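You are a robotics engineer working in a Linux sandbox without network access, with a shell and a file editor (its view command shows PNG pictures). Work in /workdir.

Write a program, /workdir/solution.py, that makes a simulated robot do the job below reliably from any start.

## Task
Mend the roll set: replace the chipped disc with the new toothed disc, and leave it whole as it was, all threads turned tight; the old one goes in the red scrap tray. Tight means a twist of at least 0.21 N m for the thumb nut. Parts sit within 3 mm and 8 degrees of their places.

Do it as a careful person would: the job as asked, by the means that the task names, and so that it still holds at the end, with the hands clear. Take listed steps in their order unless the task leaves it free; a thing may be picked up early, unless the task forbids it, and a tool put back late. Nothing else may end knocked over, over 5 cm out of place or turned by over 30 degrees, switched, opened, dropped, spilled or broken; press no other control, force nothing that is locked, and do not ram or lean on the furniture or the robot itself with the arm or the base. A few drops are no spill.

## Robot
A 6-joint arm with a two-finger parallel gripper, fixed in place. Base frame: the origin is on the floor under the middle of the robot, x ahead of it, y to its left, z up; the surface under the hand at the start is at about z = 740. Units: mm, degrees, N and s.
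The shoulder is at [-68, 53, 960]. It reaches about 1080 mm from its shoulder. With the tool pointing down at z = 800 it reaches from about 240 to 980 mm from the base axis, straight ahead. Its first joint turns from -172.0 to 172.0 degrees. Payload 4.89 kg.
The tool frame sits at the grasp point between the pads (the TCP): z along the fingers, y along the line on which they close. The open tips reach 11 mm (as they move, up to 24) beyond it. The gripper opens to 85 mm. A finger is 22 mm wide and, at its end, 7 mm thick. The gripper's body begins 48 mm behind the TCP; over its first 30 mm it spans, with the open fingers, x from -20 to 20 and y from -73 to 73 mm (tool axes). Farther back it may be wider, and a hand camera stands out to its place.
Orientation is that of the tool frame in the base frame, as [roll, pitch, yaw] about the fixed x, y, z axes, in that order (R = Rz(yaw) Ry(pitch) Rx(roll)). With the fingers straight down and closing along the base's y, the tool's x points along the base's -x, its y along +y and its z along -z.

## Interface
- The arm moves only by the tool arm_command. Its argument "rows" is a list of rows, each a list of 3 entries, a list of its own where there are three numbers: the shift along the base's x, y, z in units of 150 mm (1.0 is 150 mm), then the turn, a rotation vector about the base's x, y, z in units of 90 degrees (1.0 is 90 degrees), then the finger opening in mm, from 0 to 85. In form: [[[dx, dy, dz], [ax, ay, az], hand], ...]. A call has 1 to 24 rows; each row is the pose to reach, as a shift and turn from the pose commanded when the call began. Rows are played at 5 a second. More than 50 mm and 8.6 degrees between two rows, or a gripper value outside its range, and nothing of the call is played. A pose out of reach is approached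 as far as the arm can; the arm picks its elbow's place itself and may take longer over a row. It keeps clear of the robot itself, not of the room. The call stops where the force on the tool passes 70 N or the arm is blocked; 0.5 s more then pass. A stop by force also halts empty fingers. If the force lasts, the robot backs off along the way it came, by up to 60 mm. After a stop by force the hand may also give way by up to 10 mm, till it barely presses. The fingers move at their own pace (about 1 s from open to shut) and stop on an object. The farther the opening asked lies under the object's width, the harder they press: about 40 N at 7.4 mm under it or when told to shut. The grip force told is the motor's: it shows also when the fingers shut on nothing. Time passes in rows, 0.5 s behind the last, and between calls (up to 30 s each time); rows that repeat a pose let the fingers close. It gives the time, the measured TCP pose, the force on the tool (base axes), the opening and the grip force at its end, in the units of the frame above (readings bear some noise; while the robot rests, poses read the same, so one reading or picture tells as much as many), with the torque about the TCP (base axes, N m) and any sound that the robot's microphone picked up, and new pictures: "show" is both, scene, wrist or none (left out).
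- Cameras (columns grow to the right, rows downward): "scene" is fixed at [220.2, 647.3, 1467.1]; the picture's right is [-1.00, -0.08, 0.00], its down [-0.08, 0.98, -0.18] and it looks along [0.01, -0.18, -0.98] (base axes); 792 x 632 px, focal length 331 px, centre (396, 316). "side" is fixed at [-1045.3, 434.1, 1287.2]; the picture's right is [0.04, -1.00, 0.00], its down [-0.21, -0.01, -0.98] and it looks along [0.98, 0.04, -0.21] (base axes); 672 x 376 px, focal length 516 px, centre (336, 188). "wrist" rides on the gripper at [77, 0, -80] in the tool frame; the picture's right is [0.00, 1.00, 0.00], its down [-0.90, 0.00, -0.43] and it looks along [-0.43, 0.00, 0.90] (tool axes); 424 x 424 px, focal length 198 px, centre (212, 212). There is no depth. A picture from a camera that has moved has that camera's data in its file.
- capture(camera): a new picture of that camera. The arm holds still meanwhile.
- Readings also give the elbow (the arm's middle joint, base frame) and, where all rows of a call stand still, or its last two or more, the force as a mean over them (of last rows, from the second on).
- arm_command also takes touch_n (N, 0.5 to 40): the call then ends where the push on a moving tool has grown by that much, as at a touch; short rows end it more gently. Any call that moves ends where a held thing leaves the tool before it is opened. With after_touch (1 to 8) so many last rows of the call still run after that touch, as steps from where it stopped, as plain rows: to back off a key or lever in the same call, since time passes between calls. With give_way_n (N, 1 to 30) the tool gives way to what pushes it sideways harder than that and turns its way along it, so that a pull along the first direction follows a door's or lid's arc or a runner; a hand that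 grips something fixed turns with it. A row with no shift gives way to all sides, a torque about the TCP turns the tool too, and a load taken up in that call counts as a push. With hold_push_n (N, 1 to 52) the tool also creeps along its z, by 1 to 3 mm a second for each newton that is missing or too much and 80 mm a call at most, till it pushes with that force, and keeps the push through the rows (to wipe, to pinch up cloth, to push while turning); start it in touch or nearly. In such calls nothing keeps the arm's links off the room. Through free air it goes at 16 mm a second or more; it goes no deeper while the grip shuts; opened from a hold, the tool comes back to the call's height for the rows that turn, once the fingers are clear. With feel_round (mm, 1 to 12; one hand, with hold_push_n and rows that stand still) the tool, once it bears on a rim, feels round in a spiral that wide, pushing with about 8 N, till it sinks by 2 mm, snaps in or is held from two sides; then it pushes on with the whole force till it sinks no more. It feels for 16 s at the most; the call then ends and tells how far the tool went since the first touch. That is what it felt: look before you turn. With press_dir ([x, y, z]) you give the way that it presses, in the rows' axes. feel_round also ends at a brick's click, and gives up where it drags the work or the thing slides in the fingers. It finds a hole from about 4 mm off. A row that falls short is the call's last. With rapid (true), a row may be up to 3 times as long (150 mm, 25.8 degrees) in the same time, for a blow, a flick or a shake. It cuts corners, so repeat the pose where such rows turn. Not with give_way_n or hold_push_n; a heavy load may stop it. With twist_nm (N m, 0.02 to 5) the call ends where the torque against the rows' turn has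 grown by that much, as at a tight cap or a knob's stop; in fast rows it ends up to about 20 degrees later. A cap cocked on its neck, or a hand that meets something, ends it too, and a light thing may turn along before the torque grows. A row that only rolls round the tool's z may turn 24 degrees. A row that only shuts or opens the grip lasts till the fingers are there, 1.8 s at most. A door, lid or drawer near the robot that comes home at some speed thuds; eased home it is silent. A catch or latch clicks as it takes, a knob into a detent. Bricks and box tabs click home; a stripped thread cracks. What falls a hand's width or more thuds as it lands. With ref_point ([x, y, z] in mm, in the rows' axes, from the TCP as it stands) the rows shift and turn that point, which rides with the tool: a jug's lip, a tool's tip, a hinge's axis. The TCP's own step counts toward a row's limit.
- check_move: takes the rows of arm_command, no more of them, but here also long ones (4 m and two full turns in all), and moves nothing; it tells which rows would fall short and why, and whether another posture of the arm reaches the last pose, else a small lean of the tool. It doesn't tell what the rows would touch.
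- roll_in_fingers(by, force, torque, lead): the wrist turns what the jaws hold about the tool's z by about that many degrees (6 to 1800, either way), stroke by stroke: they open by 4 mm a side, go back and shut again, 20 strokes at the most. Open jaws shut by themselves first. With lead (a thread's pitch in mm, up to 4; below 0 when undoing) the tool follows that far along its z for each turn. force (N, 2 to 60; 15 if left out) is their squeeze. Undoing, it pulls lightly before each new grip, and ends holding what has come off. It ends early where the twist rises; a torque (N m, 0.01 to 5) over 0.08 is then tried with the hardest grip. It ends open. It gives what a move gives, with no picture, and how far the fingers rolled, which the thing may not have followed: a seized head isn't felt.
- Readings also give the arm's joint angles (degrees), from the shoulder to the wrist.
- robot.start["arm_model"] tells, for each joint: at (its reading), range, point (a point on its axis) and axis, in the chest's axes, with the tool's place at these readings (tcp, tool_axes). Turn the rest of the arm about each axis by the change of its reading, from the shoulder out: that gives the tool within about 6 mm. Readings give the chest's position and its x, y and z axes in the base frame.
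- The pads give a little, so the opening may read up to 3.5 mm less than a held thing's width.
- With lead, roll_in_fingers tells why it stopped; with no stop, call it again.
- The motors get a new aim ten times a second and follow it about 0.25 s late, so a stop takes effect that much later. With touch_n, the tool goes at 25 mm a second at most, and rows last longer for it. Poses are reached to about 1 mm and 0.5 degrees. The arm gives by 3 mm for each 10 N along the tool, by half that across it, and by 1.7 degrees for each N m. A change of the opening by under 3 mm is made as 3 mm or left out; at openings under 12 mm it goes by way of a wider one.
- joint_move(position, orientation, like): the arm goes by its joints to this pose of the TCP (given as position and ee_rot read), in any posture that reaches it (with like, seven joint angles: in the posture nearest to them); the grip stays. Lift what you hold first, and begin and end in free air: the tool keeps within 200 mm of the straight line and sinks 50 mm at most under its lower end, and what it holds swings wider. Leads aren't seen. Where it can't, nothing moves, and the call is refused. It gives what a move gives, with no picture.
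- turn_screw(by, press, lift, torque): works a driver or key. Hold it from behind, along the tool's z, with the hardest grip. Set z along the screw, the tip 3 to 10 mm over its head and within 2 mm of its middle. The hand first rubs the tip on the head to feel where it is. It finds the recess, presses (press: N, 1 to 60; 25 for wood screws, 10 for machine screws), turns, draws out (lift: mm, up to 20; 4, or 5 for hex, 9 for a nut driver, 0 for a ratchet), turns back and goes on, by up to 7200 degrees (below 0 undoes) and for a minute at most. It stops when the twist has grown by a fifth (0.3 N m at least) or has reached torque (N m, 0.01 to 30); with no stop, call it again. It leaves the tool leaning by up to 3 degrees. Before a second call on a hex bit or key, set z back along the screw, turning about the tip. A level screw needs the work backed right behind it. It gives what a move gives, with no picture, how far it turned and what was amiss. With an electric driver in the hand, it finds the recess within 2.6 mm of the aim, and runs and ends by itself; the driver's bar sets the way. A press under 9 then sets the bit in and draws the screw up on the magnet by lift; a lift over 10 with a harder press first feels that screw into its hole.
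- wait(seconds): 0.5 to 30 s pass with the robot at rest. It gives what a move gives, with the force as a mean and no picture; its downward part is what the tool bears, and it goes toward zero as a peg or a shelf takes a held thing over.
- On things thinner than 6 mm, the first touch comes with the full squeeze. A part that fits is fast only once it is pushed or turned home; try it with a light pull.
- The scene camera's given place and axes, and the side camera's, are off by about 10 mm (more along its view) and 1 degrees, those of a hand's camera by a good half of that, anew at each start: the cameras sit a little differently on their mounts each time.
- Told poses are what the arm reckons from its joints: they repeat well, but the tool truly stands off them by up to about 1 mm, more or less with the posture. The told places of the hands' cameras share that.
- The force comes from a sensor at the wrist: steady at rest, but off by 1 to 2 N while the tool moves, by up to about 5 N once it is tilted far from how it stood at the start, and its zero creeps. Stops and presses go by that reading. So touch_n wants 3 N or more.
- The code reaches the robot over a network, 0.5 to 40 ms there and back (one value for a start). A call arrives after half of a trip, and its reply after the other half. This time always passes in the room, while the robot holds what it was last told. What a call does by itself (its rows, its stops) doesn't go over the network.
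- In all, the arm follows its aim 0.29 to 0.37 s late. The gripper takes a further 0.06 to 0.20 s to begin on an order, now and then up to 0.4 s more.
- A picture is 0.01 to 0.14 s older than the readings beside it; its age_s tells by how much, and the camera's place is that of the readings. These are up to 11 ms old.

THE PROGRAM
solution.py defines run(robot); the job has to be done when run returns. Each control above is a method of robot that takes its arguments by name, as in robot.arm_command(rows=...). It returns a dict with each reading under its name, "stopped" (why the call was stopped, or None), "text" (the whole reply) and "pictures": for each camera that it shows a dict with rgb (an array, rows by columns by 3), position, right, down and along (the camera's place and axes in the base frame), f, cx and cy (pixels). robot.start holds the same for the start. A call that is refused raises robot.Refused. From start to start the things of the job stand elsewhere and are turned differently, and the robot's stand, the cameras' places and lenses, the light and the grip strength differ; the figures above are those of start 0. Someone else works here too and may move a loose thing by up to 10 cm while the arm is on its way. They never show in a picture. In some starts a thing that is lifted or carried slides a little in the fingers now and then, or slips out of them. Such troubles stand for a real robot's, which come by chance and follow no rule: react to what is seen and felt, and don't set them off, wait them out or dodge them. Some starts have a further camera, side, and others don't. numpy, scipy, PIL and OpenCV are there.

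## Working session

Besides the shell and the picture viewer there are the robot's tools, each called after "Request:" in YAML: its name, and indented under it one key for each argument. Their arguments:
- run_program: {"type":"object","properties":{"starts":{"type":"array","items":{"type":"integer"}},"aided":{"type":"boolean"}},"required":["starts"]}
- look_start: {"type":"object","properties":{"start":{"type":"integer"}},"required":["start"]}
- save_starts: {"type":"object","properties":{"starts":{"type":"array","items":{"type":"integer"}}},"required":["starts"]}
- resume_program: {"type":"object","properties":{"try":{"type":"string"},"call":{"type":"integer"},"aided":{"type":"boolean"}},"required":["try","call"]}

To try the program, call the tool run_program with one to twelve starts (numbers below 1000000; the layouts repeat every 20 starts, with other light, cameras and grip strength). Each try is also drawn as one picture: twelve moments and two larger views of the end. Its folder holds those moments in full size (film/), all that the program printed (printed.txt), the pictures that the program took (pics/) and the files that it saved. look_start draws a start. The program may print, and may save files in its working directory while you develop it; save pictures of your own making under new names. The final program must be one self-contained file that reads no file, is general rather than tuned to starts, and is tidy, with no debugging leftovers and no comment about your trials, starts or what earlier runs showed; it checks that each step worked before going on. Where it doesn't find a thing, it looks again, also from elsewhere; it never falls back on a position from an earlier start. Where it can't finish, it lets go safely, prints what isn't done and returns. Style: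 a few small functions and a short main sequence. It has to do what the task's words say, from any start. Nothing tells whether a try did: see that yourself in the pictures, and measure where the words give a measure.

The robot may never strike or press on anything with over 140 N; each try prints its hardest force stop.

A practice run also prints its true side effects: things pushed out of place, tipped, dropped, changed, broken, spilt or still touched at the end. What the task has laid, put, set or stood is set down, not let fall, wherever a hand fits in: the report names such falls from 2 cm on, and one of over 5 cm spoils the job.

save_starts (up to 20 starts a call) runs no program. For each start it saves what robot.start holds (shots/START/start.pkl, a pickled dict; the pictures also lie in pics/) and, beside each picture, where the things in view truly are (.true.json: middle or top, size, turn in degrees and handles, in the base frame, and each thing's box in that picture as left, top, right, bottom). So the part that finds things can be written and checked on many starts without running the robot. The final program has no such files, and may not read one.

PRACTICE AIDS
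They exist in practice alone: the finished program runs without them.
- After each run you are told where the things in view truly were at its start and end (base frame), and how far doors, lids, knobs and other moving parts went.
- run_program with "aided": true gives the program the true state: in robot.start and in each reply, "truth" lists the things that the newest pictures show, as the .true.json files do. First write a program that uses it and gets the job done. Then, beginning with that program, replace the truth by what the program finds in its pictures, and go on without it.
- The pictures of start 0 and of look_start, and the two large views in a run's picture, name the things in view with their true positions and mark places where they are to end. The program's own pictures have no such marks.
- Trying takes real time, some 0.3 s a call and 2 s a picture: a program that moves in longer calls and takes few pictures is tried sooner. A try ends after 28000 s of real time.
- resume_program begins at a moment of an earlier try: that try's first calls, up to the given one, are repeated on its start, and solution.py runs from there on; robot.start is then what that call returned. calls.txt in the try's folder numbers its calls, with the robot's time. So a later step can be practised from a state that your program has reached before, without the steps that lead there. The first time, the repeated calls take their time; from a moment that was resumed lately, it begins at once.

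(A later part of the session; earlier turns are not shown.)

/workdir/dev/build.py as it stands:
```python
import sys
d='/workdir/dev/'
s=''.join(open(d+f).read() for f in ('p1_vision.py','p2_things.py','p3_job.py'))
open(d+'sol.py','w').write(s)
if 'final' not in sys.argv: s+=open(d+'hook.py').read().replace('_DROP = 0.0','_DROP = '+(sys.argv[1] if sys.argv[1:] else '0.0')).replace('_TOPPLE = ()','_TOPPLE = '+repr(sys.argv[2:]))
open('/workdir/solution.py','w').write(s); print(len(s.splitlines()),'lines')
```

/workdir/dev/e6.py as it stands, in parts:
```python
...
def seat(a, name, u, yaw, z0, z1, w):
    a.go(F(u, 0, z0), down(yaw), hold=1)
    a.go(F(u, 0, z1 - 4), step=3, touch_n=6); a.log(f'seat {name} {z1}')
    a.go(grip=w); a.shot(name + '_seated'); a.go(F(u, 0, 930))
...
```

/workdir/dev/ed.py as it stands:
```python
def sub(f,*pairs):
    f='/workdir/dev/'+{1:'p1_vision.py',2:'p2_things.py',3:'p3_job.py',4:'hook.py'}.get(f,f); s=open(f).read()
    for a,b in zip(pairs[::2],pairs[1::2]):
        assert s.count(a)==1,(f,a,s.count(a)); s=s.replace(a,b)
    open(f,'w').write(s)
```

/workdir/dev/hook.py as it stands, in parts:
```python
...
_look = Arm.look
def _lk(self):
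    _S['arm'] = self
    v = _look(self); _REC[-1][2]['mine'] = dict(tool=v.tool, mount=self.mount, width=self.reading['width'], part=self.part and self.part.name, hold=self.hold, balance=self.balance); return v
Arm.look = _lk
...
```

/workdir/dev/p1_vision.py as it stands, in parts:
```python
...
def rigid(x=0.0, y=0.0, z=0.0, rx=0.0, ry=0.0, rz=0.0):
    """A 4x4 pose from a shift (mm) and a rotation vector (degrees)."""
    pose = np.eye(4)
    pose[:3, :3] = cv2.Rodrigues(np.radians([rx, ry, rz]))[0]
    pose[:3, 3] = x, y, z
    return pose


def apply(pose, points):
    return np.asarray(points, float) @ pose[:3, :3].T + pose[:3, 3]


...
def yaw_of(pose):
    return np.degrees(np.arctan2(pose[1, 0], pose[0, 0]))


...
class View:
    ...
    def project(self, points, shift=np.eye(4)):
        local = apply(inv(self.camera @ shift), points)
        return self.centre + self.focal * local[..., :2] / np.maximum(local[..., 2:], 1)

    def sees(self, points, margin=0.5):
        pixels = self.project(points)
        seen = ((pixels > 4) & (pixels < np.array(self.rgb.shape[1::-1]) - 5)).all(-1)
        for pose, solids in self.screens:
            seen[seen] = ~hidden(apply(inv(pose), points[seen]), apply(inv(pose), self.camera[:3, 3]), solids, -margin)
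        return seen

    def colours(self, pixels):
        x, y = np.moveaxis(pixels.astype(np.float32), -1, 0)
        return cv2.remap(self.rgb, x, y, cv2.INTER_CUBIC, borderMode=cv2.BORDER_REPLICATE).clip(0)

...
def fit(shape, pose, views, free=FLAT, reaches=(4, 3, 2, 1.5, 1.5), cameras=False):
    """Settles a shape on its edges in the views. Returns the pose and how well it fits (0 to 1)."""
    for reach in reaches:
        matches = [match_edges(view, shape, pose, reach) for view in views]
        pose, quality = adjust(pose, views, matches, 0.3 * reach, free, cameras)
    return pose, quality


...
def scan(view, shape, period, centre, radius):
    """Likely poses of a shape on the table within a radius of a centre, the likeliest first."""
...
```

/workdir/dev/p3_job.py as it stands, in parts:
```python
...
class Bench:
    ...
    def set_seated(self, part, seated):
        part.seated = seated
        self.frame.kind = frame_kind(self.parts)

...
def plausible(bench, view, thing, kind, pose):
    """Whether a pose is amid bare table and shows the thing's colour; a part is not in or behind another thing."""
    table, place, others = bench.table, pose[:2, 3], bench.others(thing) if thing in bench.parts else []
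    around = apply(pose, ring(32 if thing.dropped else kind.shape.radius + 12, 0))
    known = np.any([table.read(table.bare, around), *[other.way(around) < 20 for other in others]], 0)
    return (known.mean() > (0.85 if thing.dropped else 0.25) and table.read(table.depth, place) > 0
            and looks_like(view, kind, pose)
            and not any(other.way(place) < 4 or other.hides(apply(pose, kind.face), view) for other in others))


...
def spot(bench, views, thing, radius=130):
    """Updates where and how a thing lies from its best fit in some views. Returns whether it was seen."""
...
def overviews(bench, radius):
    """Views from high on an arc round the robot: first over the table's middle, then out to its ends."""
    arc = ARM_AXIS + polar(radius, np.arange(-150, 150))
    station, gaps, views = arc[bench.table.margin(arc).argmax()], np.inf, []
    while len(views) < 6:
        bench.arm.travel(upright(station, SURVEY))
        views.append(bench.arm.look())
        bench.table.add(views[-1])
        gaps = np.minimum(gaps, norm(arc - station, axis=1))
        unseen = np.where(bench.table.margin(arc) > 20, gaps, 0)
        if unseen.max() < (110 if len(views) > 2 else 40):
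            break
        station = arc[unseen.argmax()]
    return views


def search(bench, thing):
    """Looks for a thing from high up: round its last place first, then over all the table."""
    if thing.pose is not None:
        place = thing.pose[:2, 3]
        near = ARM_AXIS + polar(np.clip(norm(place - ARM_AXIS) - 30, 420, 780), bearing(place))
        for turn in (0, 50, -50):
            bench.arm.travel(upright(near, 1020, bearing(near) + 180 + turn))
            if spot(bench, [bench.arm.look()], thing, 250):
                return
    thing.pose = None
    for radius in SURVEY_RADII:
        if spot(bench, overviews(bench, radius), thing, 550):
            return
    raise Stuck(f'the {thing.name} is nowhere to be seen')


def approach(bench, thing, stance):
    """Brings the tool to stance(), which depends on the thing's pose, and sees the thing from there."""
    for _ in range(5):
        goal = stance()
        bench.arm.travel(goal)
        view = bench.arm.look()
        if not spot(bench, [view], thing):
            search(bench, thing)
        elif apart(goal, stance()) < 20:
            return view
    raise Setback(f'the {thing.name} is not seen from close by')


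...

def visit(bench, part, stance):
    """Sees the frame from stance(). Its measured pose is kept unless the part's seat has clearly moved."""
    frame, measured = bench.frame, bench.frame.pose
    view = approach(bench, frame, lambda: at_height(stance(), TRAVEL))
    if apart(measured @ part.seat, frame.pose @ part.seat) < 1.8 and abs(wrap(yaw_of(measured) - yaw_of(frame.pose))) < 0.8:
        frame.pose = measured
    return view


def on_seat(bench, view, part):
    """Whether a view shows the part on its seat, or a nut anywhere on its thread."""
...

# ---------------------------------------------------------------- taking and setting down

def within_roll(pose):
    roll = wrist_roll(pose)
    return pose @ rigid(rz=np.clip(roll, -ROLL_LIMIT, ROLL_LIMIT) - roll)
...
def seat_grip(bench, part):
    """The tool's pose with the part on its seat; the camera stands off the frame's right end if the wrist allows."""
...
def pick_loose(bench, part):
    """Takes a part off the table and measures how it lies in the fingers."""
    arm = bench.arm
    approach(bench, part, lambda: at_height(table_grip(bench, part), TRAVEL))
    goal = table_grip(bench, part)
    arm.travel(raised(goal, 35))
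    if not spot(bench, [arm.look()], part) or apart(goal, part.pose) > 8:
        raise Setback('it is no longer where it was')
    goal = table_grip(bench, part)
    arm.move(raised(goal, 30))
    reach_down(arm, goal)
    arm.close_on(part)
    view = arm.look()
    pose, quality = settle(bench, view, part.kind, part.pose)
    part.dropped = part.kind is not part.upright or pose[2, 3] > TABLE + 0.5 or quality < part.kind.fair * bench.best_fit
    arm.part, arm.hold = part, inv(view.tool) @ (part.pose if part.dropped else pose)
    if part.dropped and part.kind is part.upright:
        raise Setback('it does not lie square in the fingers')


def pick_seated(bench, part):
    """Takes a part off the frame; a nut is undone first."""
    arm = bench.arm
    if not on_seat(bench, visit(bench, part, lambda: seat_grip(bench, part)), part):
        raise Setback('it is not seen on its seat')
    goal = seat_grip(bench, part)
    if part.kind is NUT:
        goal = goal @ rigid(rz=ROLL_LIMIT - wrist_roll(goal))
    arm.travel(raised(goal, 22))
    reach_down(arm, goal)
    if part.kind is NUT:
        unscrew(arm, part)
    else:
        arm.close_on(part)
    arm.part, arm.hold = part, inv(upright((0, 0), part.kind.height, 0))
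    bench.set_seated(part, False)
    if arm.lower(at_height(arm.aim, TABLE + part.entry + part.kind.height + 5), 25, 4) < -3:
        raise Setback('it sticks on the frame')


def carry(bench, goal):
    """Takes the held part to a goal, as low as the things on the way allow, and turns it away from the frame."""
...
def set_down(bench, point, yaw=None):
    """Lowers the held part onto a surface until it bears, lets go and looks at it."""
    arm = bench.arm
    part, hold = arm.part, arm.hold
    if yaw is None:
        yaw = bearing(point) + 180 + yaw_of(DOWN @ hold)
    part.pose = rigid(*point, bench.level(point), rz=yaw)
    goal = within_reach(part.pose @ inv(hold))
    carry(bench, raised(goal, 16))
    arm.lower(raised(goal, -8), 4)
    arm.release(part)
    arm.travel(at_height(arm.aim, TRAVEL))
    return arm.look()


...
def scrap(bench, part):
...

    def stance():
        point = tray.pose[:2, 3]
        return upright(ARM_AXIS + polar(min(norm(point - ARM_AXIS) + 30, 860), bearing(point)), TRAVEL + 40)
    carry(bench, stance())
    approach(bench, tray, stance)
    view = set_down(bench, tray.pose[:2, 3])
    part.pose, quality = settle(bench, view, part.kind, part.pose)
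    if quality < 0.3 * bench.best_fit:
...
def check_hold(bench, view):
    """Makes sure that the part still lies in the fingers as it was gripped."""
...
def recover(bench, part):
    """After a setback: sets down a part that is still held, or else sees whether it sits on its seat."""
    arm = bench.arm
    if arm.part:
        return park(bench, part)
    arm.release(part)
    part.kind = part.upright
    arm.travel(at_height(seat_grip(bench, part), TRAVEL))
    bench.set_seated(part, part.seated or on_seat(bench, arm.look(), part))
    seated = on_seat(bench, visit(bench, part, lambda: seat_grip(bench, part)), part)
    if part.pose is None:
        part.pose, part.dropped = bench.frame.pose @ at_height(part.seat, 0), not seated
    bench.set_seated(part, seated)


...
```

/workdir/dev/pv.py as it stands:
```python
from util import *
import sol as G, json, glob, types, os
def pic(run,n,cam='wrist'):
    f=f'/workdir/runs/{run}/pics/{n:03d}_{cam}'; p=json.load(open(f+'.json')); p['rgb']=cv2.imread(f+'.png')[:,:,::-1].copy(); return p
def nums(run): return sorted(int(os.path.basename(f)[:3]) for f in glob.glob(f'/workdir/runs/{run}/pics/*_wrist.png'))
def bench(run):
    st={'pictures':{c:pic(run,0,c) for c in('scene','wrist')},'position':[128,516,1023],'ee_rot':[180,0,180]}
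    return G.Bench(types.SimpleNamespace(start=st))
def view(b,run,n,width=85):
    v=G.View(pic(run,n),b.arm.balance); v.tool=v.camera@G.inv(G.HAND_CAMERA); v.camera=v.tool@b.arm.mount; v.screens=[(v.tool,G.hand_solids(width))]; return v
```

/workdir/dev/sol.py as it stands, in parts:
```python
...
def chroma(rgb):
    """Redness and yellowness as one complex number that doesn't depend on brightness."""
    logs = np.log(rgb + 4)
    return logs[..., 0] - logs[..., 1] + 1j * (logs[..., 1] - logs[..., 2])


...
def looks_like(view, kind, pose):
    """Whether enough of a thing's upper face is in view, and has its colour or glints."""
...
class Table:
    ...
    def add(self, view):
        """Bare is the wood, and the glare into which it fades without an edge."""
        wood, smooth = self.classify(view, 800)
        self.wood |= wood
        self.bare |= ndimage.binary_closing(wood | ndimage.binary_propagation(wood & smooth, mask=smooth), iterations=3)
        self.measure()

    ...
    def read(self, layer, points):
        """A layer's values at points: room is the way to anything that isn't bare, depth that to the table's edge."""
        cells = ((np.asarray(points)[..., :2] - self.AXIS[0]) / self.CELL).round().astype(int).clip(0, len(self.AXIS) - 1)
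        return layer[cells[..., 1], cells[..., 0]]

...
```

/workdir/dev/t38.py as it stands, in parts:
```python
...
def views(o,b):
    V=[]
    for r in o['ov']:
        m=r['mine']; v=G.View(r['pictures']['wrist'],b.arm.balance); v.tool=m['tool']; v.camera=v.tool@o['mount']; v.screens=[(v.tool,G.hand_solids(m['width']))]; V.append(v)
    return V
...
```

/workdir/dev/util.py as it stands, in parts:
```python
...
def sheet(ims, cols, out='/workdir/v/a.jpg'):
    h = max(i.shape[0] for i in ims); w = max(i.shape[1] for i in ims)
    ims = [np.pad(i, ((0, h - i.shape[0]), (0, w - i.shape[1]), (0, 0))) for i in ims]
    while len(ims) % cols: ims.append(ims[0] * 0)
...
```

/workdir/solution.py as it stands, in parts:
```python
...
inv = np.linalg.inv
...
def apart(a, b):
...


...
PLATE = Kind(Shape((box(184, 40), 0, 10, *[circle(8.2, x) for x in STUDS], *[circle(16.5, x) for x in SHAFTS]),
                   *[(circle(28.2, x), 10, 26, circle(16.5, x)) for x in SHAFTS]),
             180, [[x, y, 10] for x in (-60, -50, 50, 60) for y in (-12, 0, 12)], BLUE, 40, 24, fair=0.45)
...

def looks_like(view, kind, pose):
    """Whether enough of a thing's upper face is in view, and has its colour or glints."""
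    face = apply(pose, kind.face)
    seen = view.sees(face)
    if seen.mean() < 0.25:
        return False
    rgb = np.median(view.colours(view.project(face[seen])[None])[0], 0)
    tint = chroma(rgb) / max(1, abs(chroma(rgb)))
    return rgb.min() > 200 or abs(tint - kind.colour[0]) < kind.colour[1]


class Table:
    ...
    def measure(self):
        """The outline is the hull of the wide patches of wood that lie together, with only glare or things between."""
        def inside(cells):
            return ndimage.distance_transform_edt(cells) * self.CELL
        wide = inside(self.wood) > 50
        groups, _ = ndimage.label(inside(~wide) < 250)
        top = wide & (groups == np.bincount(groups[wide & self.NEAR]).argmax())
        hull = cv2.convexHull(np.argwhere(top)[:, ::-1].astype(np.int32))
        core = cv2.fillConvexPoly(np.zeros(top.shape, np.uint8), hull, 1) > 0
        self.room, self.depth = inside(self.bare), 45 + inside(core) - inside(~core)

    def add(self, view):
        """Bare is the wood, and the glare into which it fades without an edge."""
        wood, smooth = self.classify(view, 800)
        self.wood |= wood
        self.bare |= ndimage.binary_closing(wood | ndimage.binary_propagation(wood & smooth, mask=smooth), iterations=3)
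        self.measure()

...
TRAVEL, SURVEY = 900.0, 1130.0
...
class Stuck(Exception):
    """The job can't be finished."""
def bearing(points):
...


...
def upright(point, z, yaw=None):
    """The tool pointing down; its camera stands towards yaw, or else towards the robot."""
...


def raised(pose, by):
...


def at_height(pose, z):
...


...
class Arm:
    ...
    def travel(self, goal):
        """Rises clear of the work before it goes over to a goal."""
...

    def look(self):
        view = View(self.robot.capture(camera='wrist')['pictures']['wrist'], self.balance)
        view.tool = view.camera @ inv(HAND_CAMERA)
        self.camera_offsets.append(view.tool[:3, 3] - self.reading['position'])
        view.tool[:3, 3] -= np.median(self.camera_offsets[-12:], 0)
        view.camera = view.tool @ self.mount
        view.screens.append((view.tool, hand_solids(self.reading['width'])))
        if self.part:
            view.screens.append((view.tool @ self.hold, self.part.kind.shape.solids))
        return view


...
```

View /workdir/v/a.jpg

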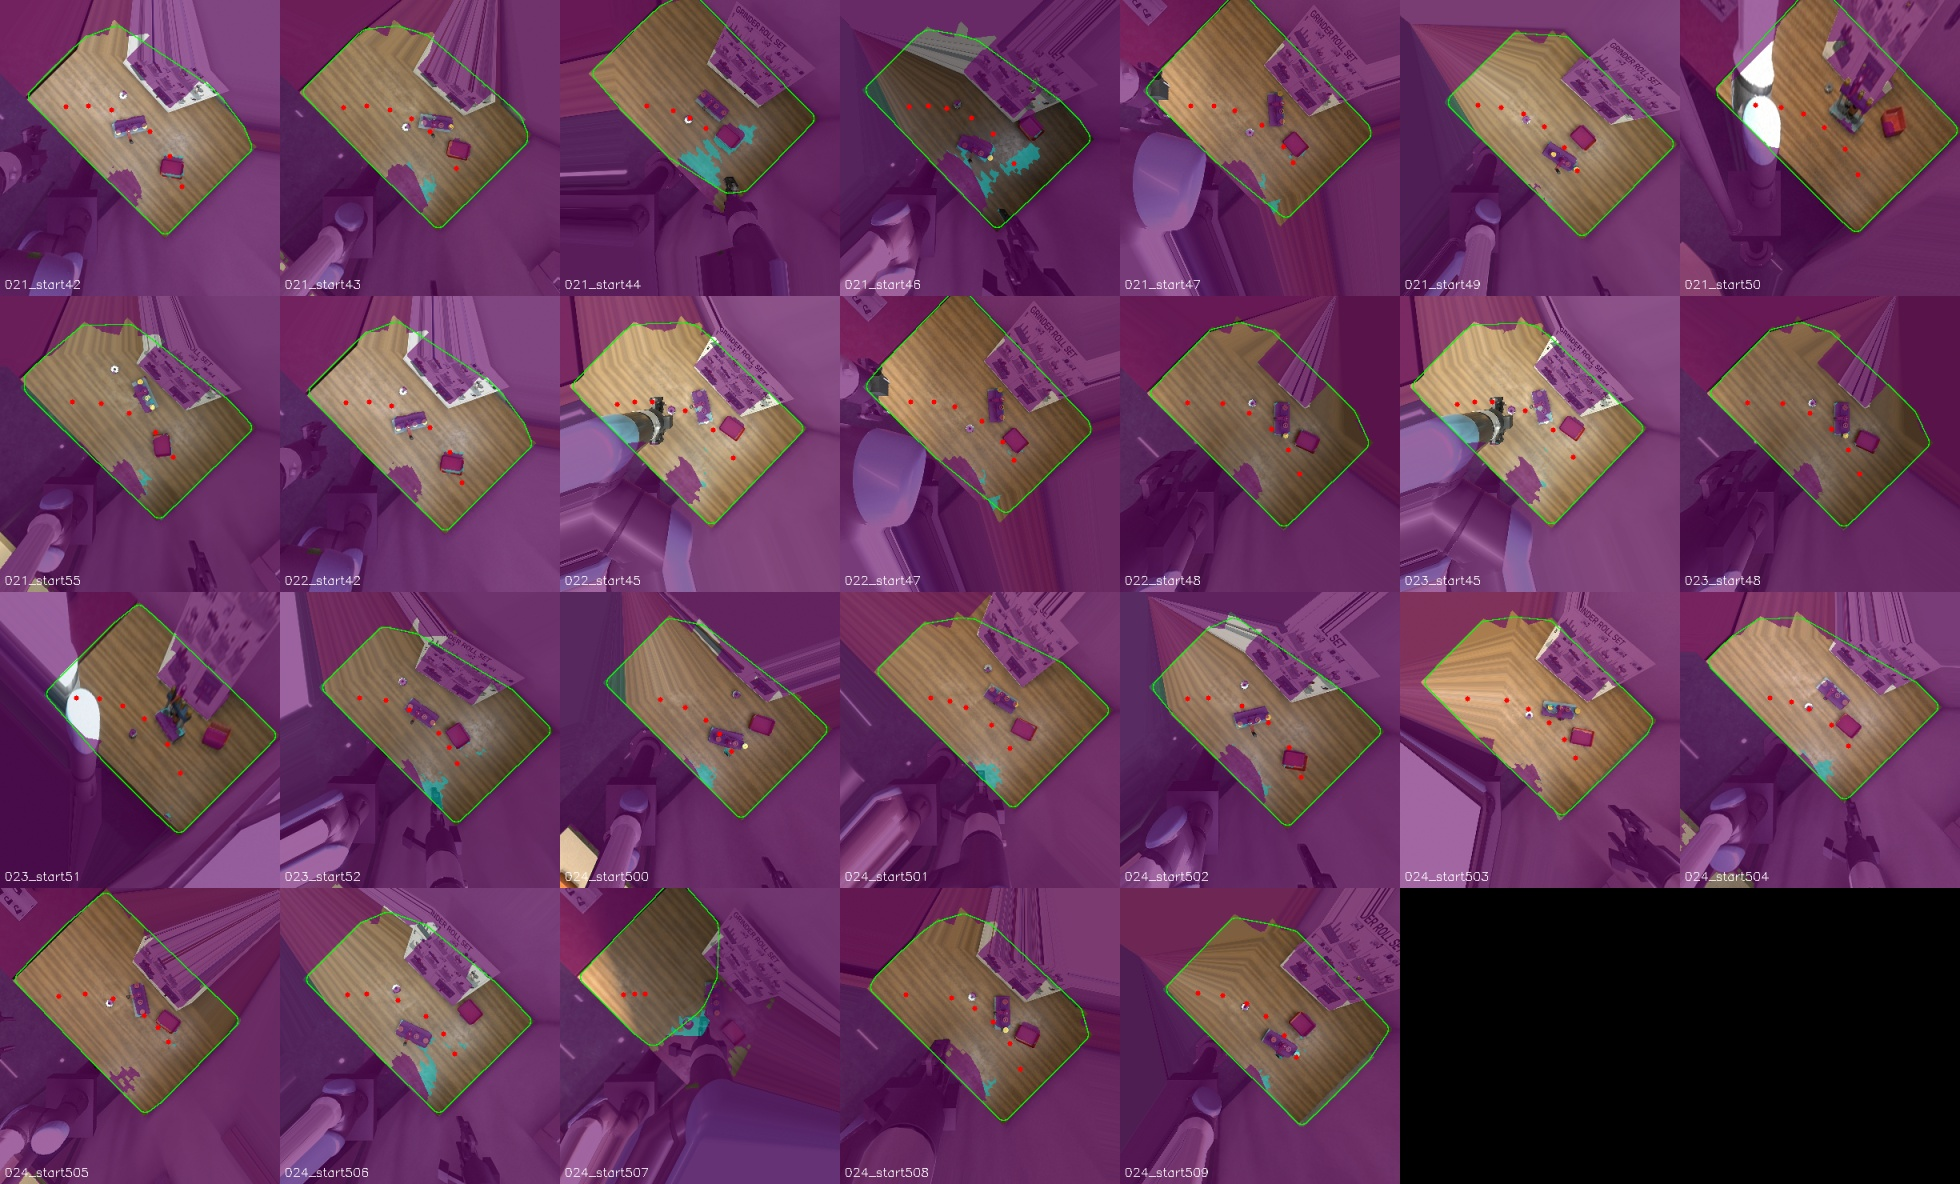

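```bash
cd /workdir/dev; cat > t52.py <<'E'
from pv import *
run='024_start509'; b=bench(run); N=nums(run); ims=[]
for n in N[1:8]:
    v=view(b,run,n)
    if v.tool[2,3]>1100: b.table.add(v)
b.calibrated=False; b.frame.pose=G.rigid(539,318,740,rz=-33); b.tray.pose=G.rigid(683,436,740,rz=-46)
k=G.CRANK; part=b.covers[0]
for n in N[-12:]:
    v=view(b,run,n,39); T=G.rigid(694,144,740,rz=-77-90)@G.rigid(-26.4)
    best=max((G.fit(k.shape,g,[v],range(6)) for g in G.scan(v,k.shape,360,T[:2,3],40)[:3]),key=G.quality_of,default=(T,0)); p,q=best
    face=G.apply(p,k.face); seen=v.sees(face)
    rgb=np.median(v.colours(v.project(face[seen])[None])[0],0) if seen.any() else np.zeros(3)
    print(n,np.round(v.tool[:3,3]),round(G.yaw_of(v.tool)),'q %.2f'%q,np.round([*p[:3,3],G.yaw_of(p)],1),rgb.round(),np.round(G.chroma(rgb),2),G.looks_like(v,k,p),G.plausible(b,v,part,k,p), b.table.read(b.table.depth,p[:2,3]))
    ims.append(v.rgb.clip(0,255)[:,:,::-1].astype('u1'))
sheet(ims[:8],4)
E
python3 t52.py
```

```text
531 [523. 329. 900.] -123 q 0.08 [703.3 190.  745.8 128.6] [107.  90.  79.] (0.16+0.12j) False False 267.76669409945464
533 [522. 330. 900.] -123 q 0.14 [688.6 190.1 750.8 100.7] [115.  97.  84.] (0.16+0.14j) False False 278.3452377915607
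535 [720. 152. 900.] -168 q 0.62 [ 721.3  147.8  739.3 -166.8] [121.  81.  83.] (0.39-0.03j) True True 228.84776310850236
538 [721. 150. 804.] -168 q 0.61 [ 720.8  148.1  743.6 -166.4] [120.  98. 105.] (0.19-0.07j) False False 228.84776310850236
542 [523. 330. 900.] -123 q 0.12 [688.5 193.6 752.2 110.9] [107.  90.  77.] (0.17+0.14j) False False 281.9071548096427
544 [523. 330. 900.] -123 q 0.10 [691.6 185.9 737.1 128. ] [109.  92.  79.] (0.16+0.14j) False False 274.83689869122406
547 [721. 152. 900.] -167 q 0.62 [ 720.9  148.   740.  -166.7] [117.  78.  81.] (0.39-0.04j) True True 228.84776310850236
550 [721. 150. 804.] -168 q 0.64 [ 720.9  148.   743.8 -166. ] [121. 101. 108.] (0.18-0.07j) False False 228.84776310850236
554 [524. 329. 900.] -123 q 0.09 [708.4 190.5 749.7 148.1] [99. 81. 68.] (0.19+0.17j) False False 264.20310216782974
556 [522. 330. 900.] -123 q 0.09 [699.4 192.7 747.9 129.6] [106.  89.  76.] (0.16+0.16j) False False 274.83689869122406
558 [720. 152. 899.] -168 q 0.57 [ 721.   148.5  739.  -168.2] [127.  85.  88.] (0.39-0.04j) True True 228.84776310850236
561 [720. 150. 804.] -168 q 0.63 [ 721.2  148.3  743.6 -166. ] [123. 101. 107.] (0.19-0.06j) False False 228.84776310850236
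```

View /workdir/v/a.jpg

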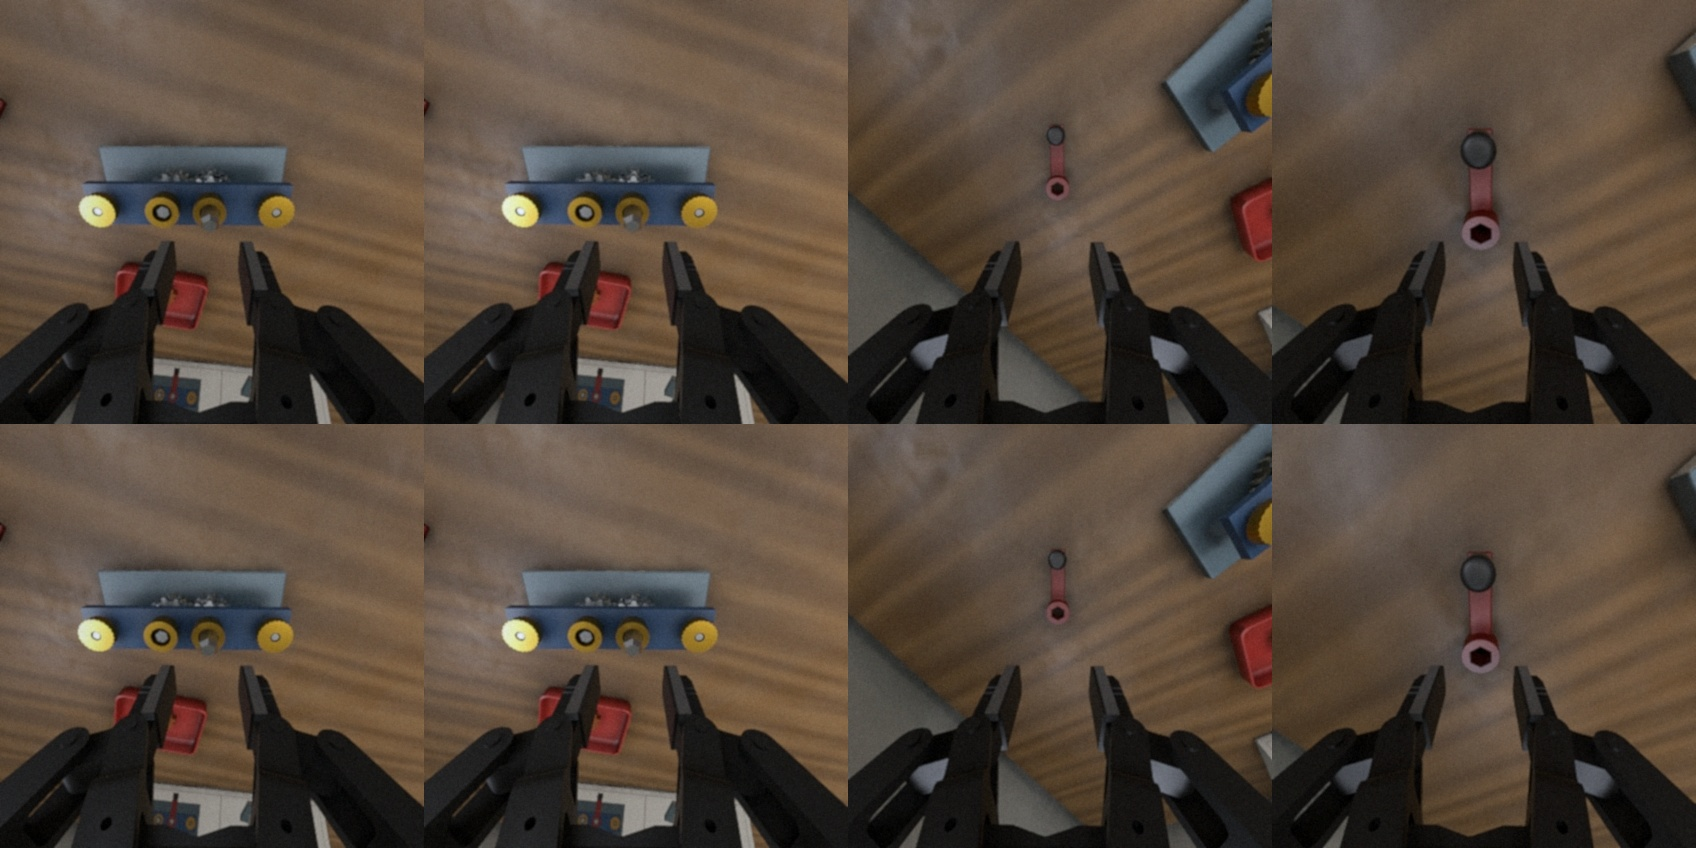

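```bash
cd /workdir/runs; python3 - <<'E'
import re,glob,collections,numpy as np
S=collections.defaultdict(list); H=collections.defaultdict(list)
for f in sorted(glob.glob('01[5-9]*/log.txt')+glob.glob('02*/log.txt')):
    t=open(f).read(); m=re.findall(r'best ([\d.]+)',t)
    if not m: continue
    best=float(m[-1]); cur=None
    for l in t.split('\n'):
        m=re.search(r'= on_seat (.*?) (True|False) rel ([\d.]+) dz (\S+) colour (\w+)',l)
        if m: S[m[1].replace('left ','').replace('right ',''),m[2]].append((float(m[3]),m[5][0],float(m[4])))
        m=re.search(r'> install (.*)',l)
        if m: cur=m[1].replace('left ','').replace('right ','')
        m=re.search(r'= hold moved \[(.*)\] q ([\d.]+)',l)
        if m: v=np.array(m[1].split(),float); H[cur].append((round(float(m[2])/best,2),round(np.hypot(*v[:2]),2)))
for k in sorted(S):
    a=sorted(S[k]); print(k,len(a),'nocolour',sum(x[1]=='F' for x in a),(a[:7] if k[1]=='True' else a[::-1][:7]))
for k in H:
    print(k,len(H[k]),'q',[float(x[0]) for x in sorted(H[k])[:6]],'shift',[float(x) for x in sorted(x[1] for x in H[k])[::-1][:12]])
E
```

```text
('bearing plate', 'False') 20 nocolour 0 [(0.34, 'T', 3.0), (0.33, 'T', 2.4), (0.33, 'T', 0.6), (0.32, 'T', -2.2), (0.31, 'T', 4.1), (0.31, 'T', 3.6), (0.3, 'T', 4.1)]
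('bearing plate', 'True') 49 nocolour 0 [(0.64, 'T', 1.3), (0.66, 'T', 0.8), (0.68, 'T', 0.2), (0.72, 'T', -0.6), (0.72, 'T', 0.0), (0.73, 'T', 2.2), (0.74, 'T', 0.3)]
('chipped disc', 'False') 11 nocolour 11 [(0.36, 'F', 0.2), (0.34, 'F', 4.9), (0.33, 'F', 1.1), (0.31, 'F', -0.2), (0.29, 'F', 1.0), (0.27, 'F', 0.8), (0.27, 'F', -0.9)]
('chipped disc', 'True') 30 nocolour 0 [(0.51, 'T', -2.2), (0.62, 'T', -1.2), (0.63, 'T', -1.0), (0.64, 'T', -0.8), (0.65, 'T', -1.6), (0.65, 'T', -1.3), (0.66, 'T', -1.0)]
('hand crank', 'False') 52 nocolour 52 [(0.68, 'F', -0.3), (0.66, 'F', -1.2), (0.65, 'F', 2.9), (0.56, 'F', -1.6), (0.51, 'F', -1.1), (0.5, 'F', 1.6), (0.5, 'F', -1.4)]
('hand crank', 'True') 57 nocolour 0 [(0.64, 'T', -1.2), (0.67, 'T', -1.2), (0.73, 'T', -0.9), (0.82, 'T', -0.4), (0.82, 'T', 0.2), (0.83, 'T', -0.2), (0.84, 'T', -1.7)]
('new disc', 'False') 14 nocolour 0 [(0.45, 'T', 2.8), (0.43, 'T', 1.3), (0.42, 'T', 2.7), (0.41, 'T', 2.7), (0.4, 'T', -2.4), (0.38, 'T', 4.8), (0.37, 'T', 4.0)]
('new disc', 'True') 10 nocolour 0 [(0.45, 'T', 2.8), (0.87, 'T', 0.8), (0.89, 'T', 0.6), (0.92, 'T', -1.1), (0.98, 'T', -0.7), (0.99, 'T', 0.5), (1.03, 'T', 0.1)]
('spacing collar', 'False') 74 nocolour 44 [(0.34, 'F', 7.1), (0.34, 'F', 5.7), (0.31, 'T', 3.1), (0.31, 'F', 1.0), (0.31, 'F', -1.2), (0.3, 'T', 2.5), (0.3, 'T', -1.2)]
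('spacing collar', 'True') 33 nocolour 1 [(0.78, 'T', -1.0), (0.78, 'T', -0.9), (0.79, 'T', -4.0), (0.81, 'T', -1.7), (0.81, 'T', -0.9), (0.81, 'T', -0.7), (0.81, 'T', -0.2)]
('thumb nut', 'False') 72 nocolour 72 [(0.38, 'F', -2.8), (0.37, 'F', -3.2), (0.36, 'F', -3.4), (0.35, 'F', -2.6), (0.35, 'F', -2.9), (0.35, 'F', -3.8), (0.34, 'F', -3.5)]
('thumb nut', 'True') 107 nocolour 0 [(0.23, 'T', 2.1), (0.24, 'T', 2.2), (0.32, 'T', -0.8), (0.42, 'T', 3.3), (0.44, 'T', 3.9), (0.45, 'T', 3.8), (0.81, 'T', -0.2)]
('upper disc', 'False') 16 nocolour 1 [(0.33, 'T', 1.8), (0.33, 'T', 0.9), (0.33, 'T', 0.6), (0.32, 'T', 1.2), (0.31, 'T', 1.8), (0.31, 'T', -1.9), (0.29, 'T', 2.1)]
('upper disc', 'True') 33 nocolour 0 [(0.6, 'T', -1.1), (0.75, 'T', -1.2), (0.76, 'T', -1.1), (0.77, 'T', -2.0), (0.83, 'T', -0.3), (0.84, 'T', -2.0), (0.84, 'T', -0.7)]
new disc 28 q [0.79, 0.81, 0.91, 0.94, 0.95, 0.96] shift [1.08, 0.89, 0.36, 0.33, 0.22, 0.19, 0.18, 0.18, 0.17, 0.16, 0.15, 0.15]
spacing collar 22 q [0.86, 0.87, 0.89, 0.91, 0.95, 0.97] shift [0.31, 0.28, 0.26, 0.25, 0.2, 0.19, 0.19, 0.18, 0.16, 0.16, 0.14, 0.12]
upper disc 23 q [0.8, 0.84, 0.87, 0.97, 1.01, 1.01] shift [0.92, 0.75, 0.25, 0.21, 0.15, 0.15, 0.15, 0.14, 0.14, 0.13, 0.12, 0.12]
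bearing plate 22 q [0.44, 0.99, 1.04, 1.04, 1.05, 1.05] shift [1.27, 0.17, 0.12, 0.11, 0.1, 0.09, 0.07, 0.06, 0.05, 0.05, 0.05, 0.05]
thumb nut 38 q [0.84, 0.86, 0.88, 0.89, 0.89, 0.9] shift [0.93, 0.21, 0.14, 0.14, 0.12, 0.11, 0.11, 0.11, 0.11, 0.11, 0.11, 0.11]
hand crank 21 q [0.69, 0.8, 0.83, 0.83, 0.85, 0.88] shift [0.41, 0.36, 0.33, 0.32, 0.23, 0.22, 0.21, 0.19, 0.17, 0.17, 0.15, 0.14]
```

```bash
cd /workdir/dev; python3 - <<'E'
from ed import sub
sub(2,'''def looks_like(view, kind, pose):
    """Whether enough of a thing's upper face is in view, and has its colour or glints."""''','''def looks_like(view, kind, pose, leeway=1):
    """Whether enough of a thing's upper face is in view, and has its colour or glints."""''',
"abs(tint - kind.colour[0]) < kind.colour[1]","abs(tint - kind.colour[0]) < leeway * kind.colour[1]",
'''"""The outline is the hull of the wide patches of wood that lie together, with only glare or things between."""''',
'''"""The outline is the hull of the wide patches of wood and glare that lie together, with only things between."""''',
"wide = inside(self.wood) > 50","wide = inside(self.wood | self.bare) > 50",
"        self.wood |= wood\n        self.bare |=","        self.bare |=",
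'''    def look(self):
        view =''','''    def look(self, place=None):
        """A view from the hand camera, after travelling to a place if one is given."""
        if place is not None:
            self.travel(place)
        view =''')
sub(3,'''    """Whether a pose is amid bare table and shows the thing's colour; a part is not in or behind another thing."""''',
'''    """Whether a pose is amid bare table and shows the thing's colour; a part is not in or behind another thing.

    Reflections and shade change colours, so they count for less where the thing was last seen.
    """''',
"            and looks_like(view, kind, pose)\n","            and looks_like(view, kind, pose, 2 if thing.pose is not None and apart(thing.pose, pose) < 5 else 1)\n",
'''    """Views from high on an arc round the robot: first over the table's middle, then out to its ends."""''',
'''    """Maps the table from high on an arc round the robot: all round from its middle, then out to its ends."""''',
'''    while len(views) < 6:
        bench.arm.travel(upright(station, SURVEY))
        views.append(bench.arm.look())
''','''    for turn in (65, -65):
        bench.table.add(bench.arm.look(upright(station, SURVEY, bearing(station) + 180 + turn)))
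    while len(views) < 6:
        views.append(bench.arm.look(upright(station, SURVEY)))
''',
'''            bench.arm.travel(upright(near, 1020, bearing(near) + 180 + turn))
            if spot(bench, [bench.arm.look()], thing, 250):''','''            if spot(bench, [bench.arm.look(upright(near, 1020, bearing(near) + 180 + turn))], thing, 250):''',
'''        bench.arm.travel(goal)
        view = bench.arm.look()
''','''        view = bench.arm.look(goal)
''',
'''def visit(bench, part, stance):
    """Sees the frame from stance(). Its measured pose is kept unless the part's seat has clearly moved."""
    frame, measured = bench.frame, bench.frame.pose
    view = approach(bench, frame, lambda: at_height(stance(), TRAVEL))
''','''def over_seat(bench, part, back=0):
    """The tool's pose high over a part's seat, or some way back from there towards the frame's front."""
    return at_height(rigid(*-back * bench.frame.pose[:3, 1]) @ seat_grip(bench, part), TRAVEL)


def visit(bench, part, back=0):
    """Sees the frame from over a part's seat. Its measured pose is kept unless that seat has clearly moved."""
    frame, measured = bench.frame, bench.frame.pose
    view = approach(bench, frame, lambda: over_seat(bench, part, back))
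''',
'''

# ---------------------------------------------------------------- taking and setting down
''','''

def seen_on_seat(bench, part):
    """Looks for a part on its seat, from further places too if it is taken to be there."""
    return any(on_seat(bench, visit(bench, part, back), part) for back in ((0, 45, 90) if part.seated else (0,)))


# ---------------------------------------------------------------- taking and setting down
''',
'''    arm.travel(raised(goal, 35))
    if not spot(bench, [arm.look()], part) or apart(goal, part.pose) > 8:
''','''    if not any(spot(bench, [arm.look(raised(goal, by))], part) for by in (35, 90)) or apart(goal, part.pose) > 8:
''',
"    if not on_seat(bench, visit(bench, part, lambda: seat_grip(bench, part)), part):\n        raise","    if not seen_on_seat(bench, part):\n        raise",
'''    arm.travel(at_height(arm.aim, TRAVEL))
    return arm.look()
''','''    return arm.look(at_height(arm.aim, TRAVEL))
''',
'''

    def stance():
        return frame.pose @ rigid(y=-70 if part.kind is PLATE else 0) @ inv(frame.pose) @ seat_grip(bench, part)
    carry(bench, at_height(stance(), TRAVEL))
    check_hold(bench, visit(bench, part, stance))
''','''
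    back = 70 if part.kind is PLATE else 0
    carry(bench, over_seat(bench, part, back))
    check_hold(bench, visit(bench, part, back))
''',
'''    arm.travel(at_height(seat_grip(bench, part), TRAVEL))
    bench.set_seated(part, part.seated or on_seat(bench, arm.look(), part))
    seated = on_seat(bench, visit(bench, part, lambda: seat_grip(bench, part)), part)
''','''    bench.set_seated(part, part.seated or on_seat(bench, arm.look(over_seat(bench, part)), part))
    seated = seen_on_seat(bench, part)
''',
"        if not on_seat(bench, visit(bench, part, lambda: seat_grip(bench, part)), part):\n            print","        if not seen_on_seat(bench, part):\n            print")
sub('hook.py',"def _lk(self):","def _lk(self, place=None):","v = _look(self);","v = _look(self, place);")
E
grep -n "visit(" p3_job.py; python3 build.py; cat >> ../solution.py <<'E'
def transfer(*a): raise Stuck('survey only')
E
cat ed.py | head -20
```

```text
189:def visit(bench, part, back=0):
209:    return any(on_seat(bench, visit(bench, part, back), part) for back in ((0, 45, 90) if part.seated else (0,)))
469:    check_hold(bench, visit(bench, part, back))
1301 lines
def sub(f,*pairs):
    f='/workdir/dev/'+{1:'p1_vision.py',2:'p2_things.py',3:'p3_job.py',4:'hook.py'}.get(f,f); s=open(f).read()
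    for a,b in zip(pairs[::2],pairs[1::2]):
        assert s.count(a)==1,(f,a,s.count(a)); s=s.replace(a,b)
    open(f,'w').write(s)
```

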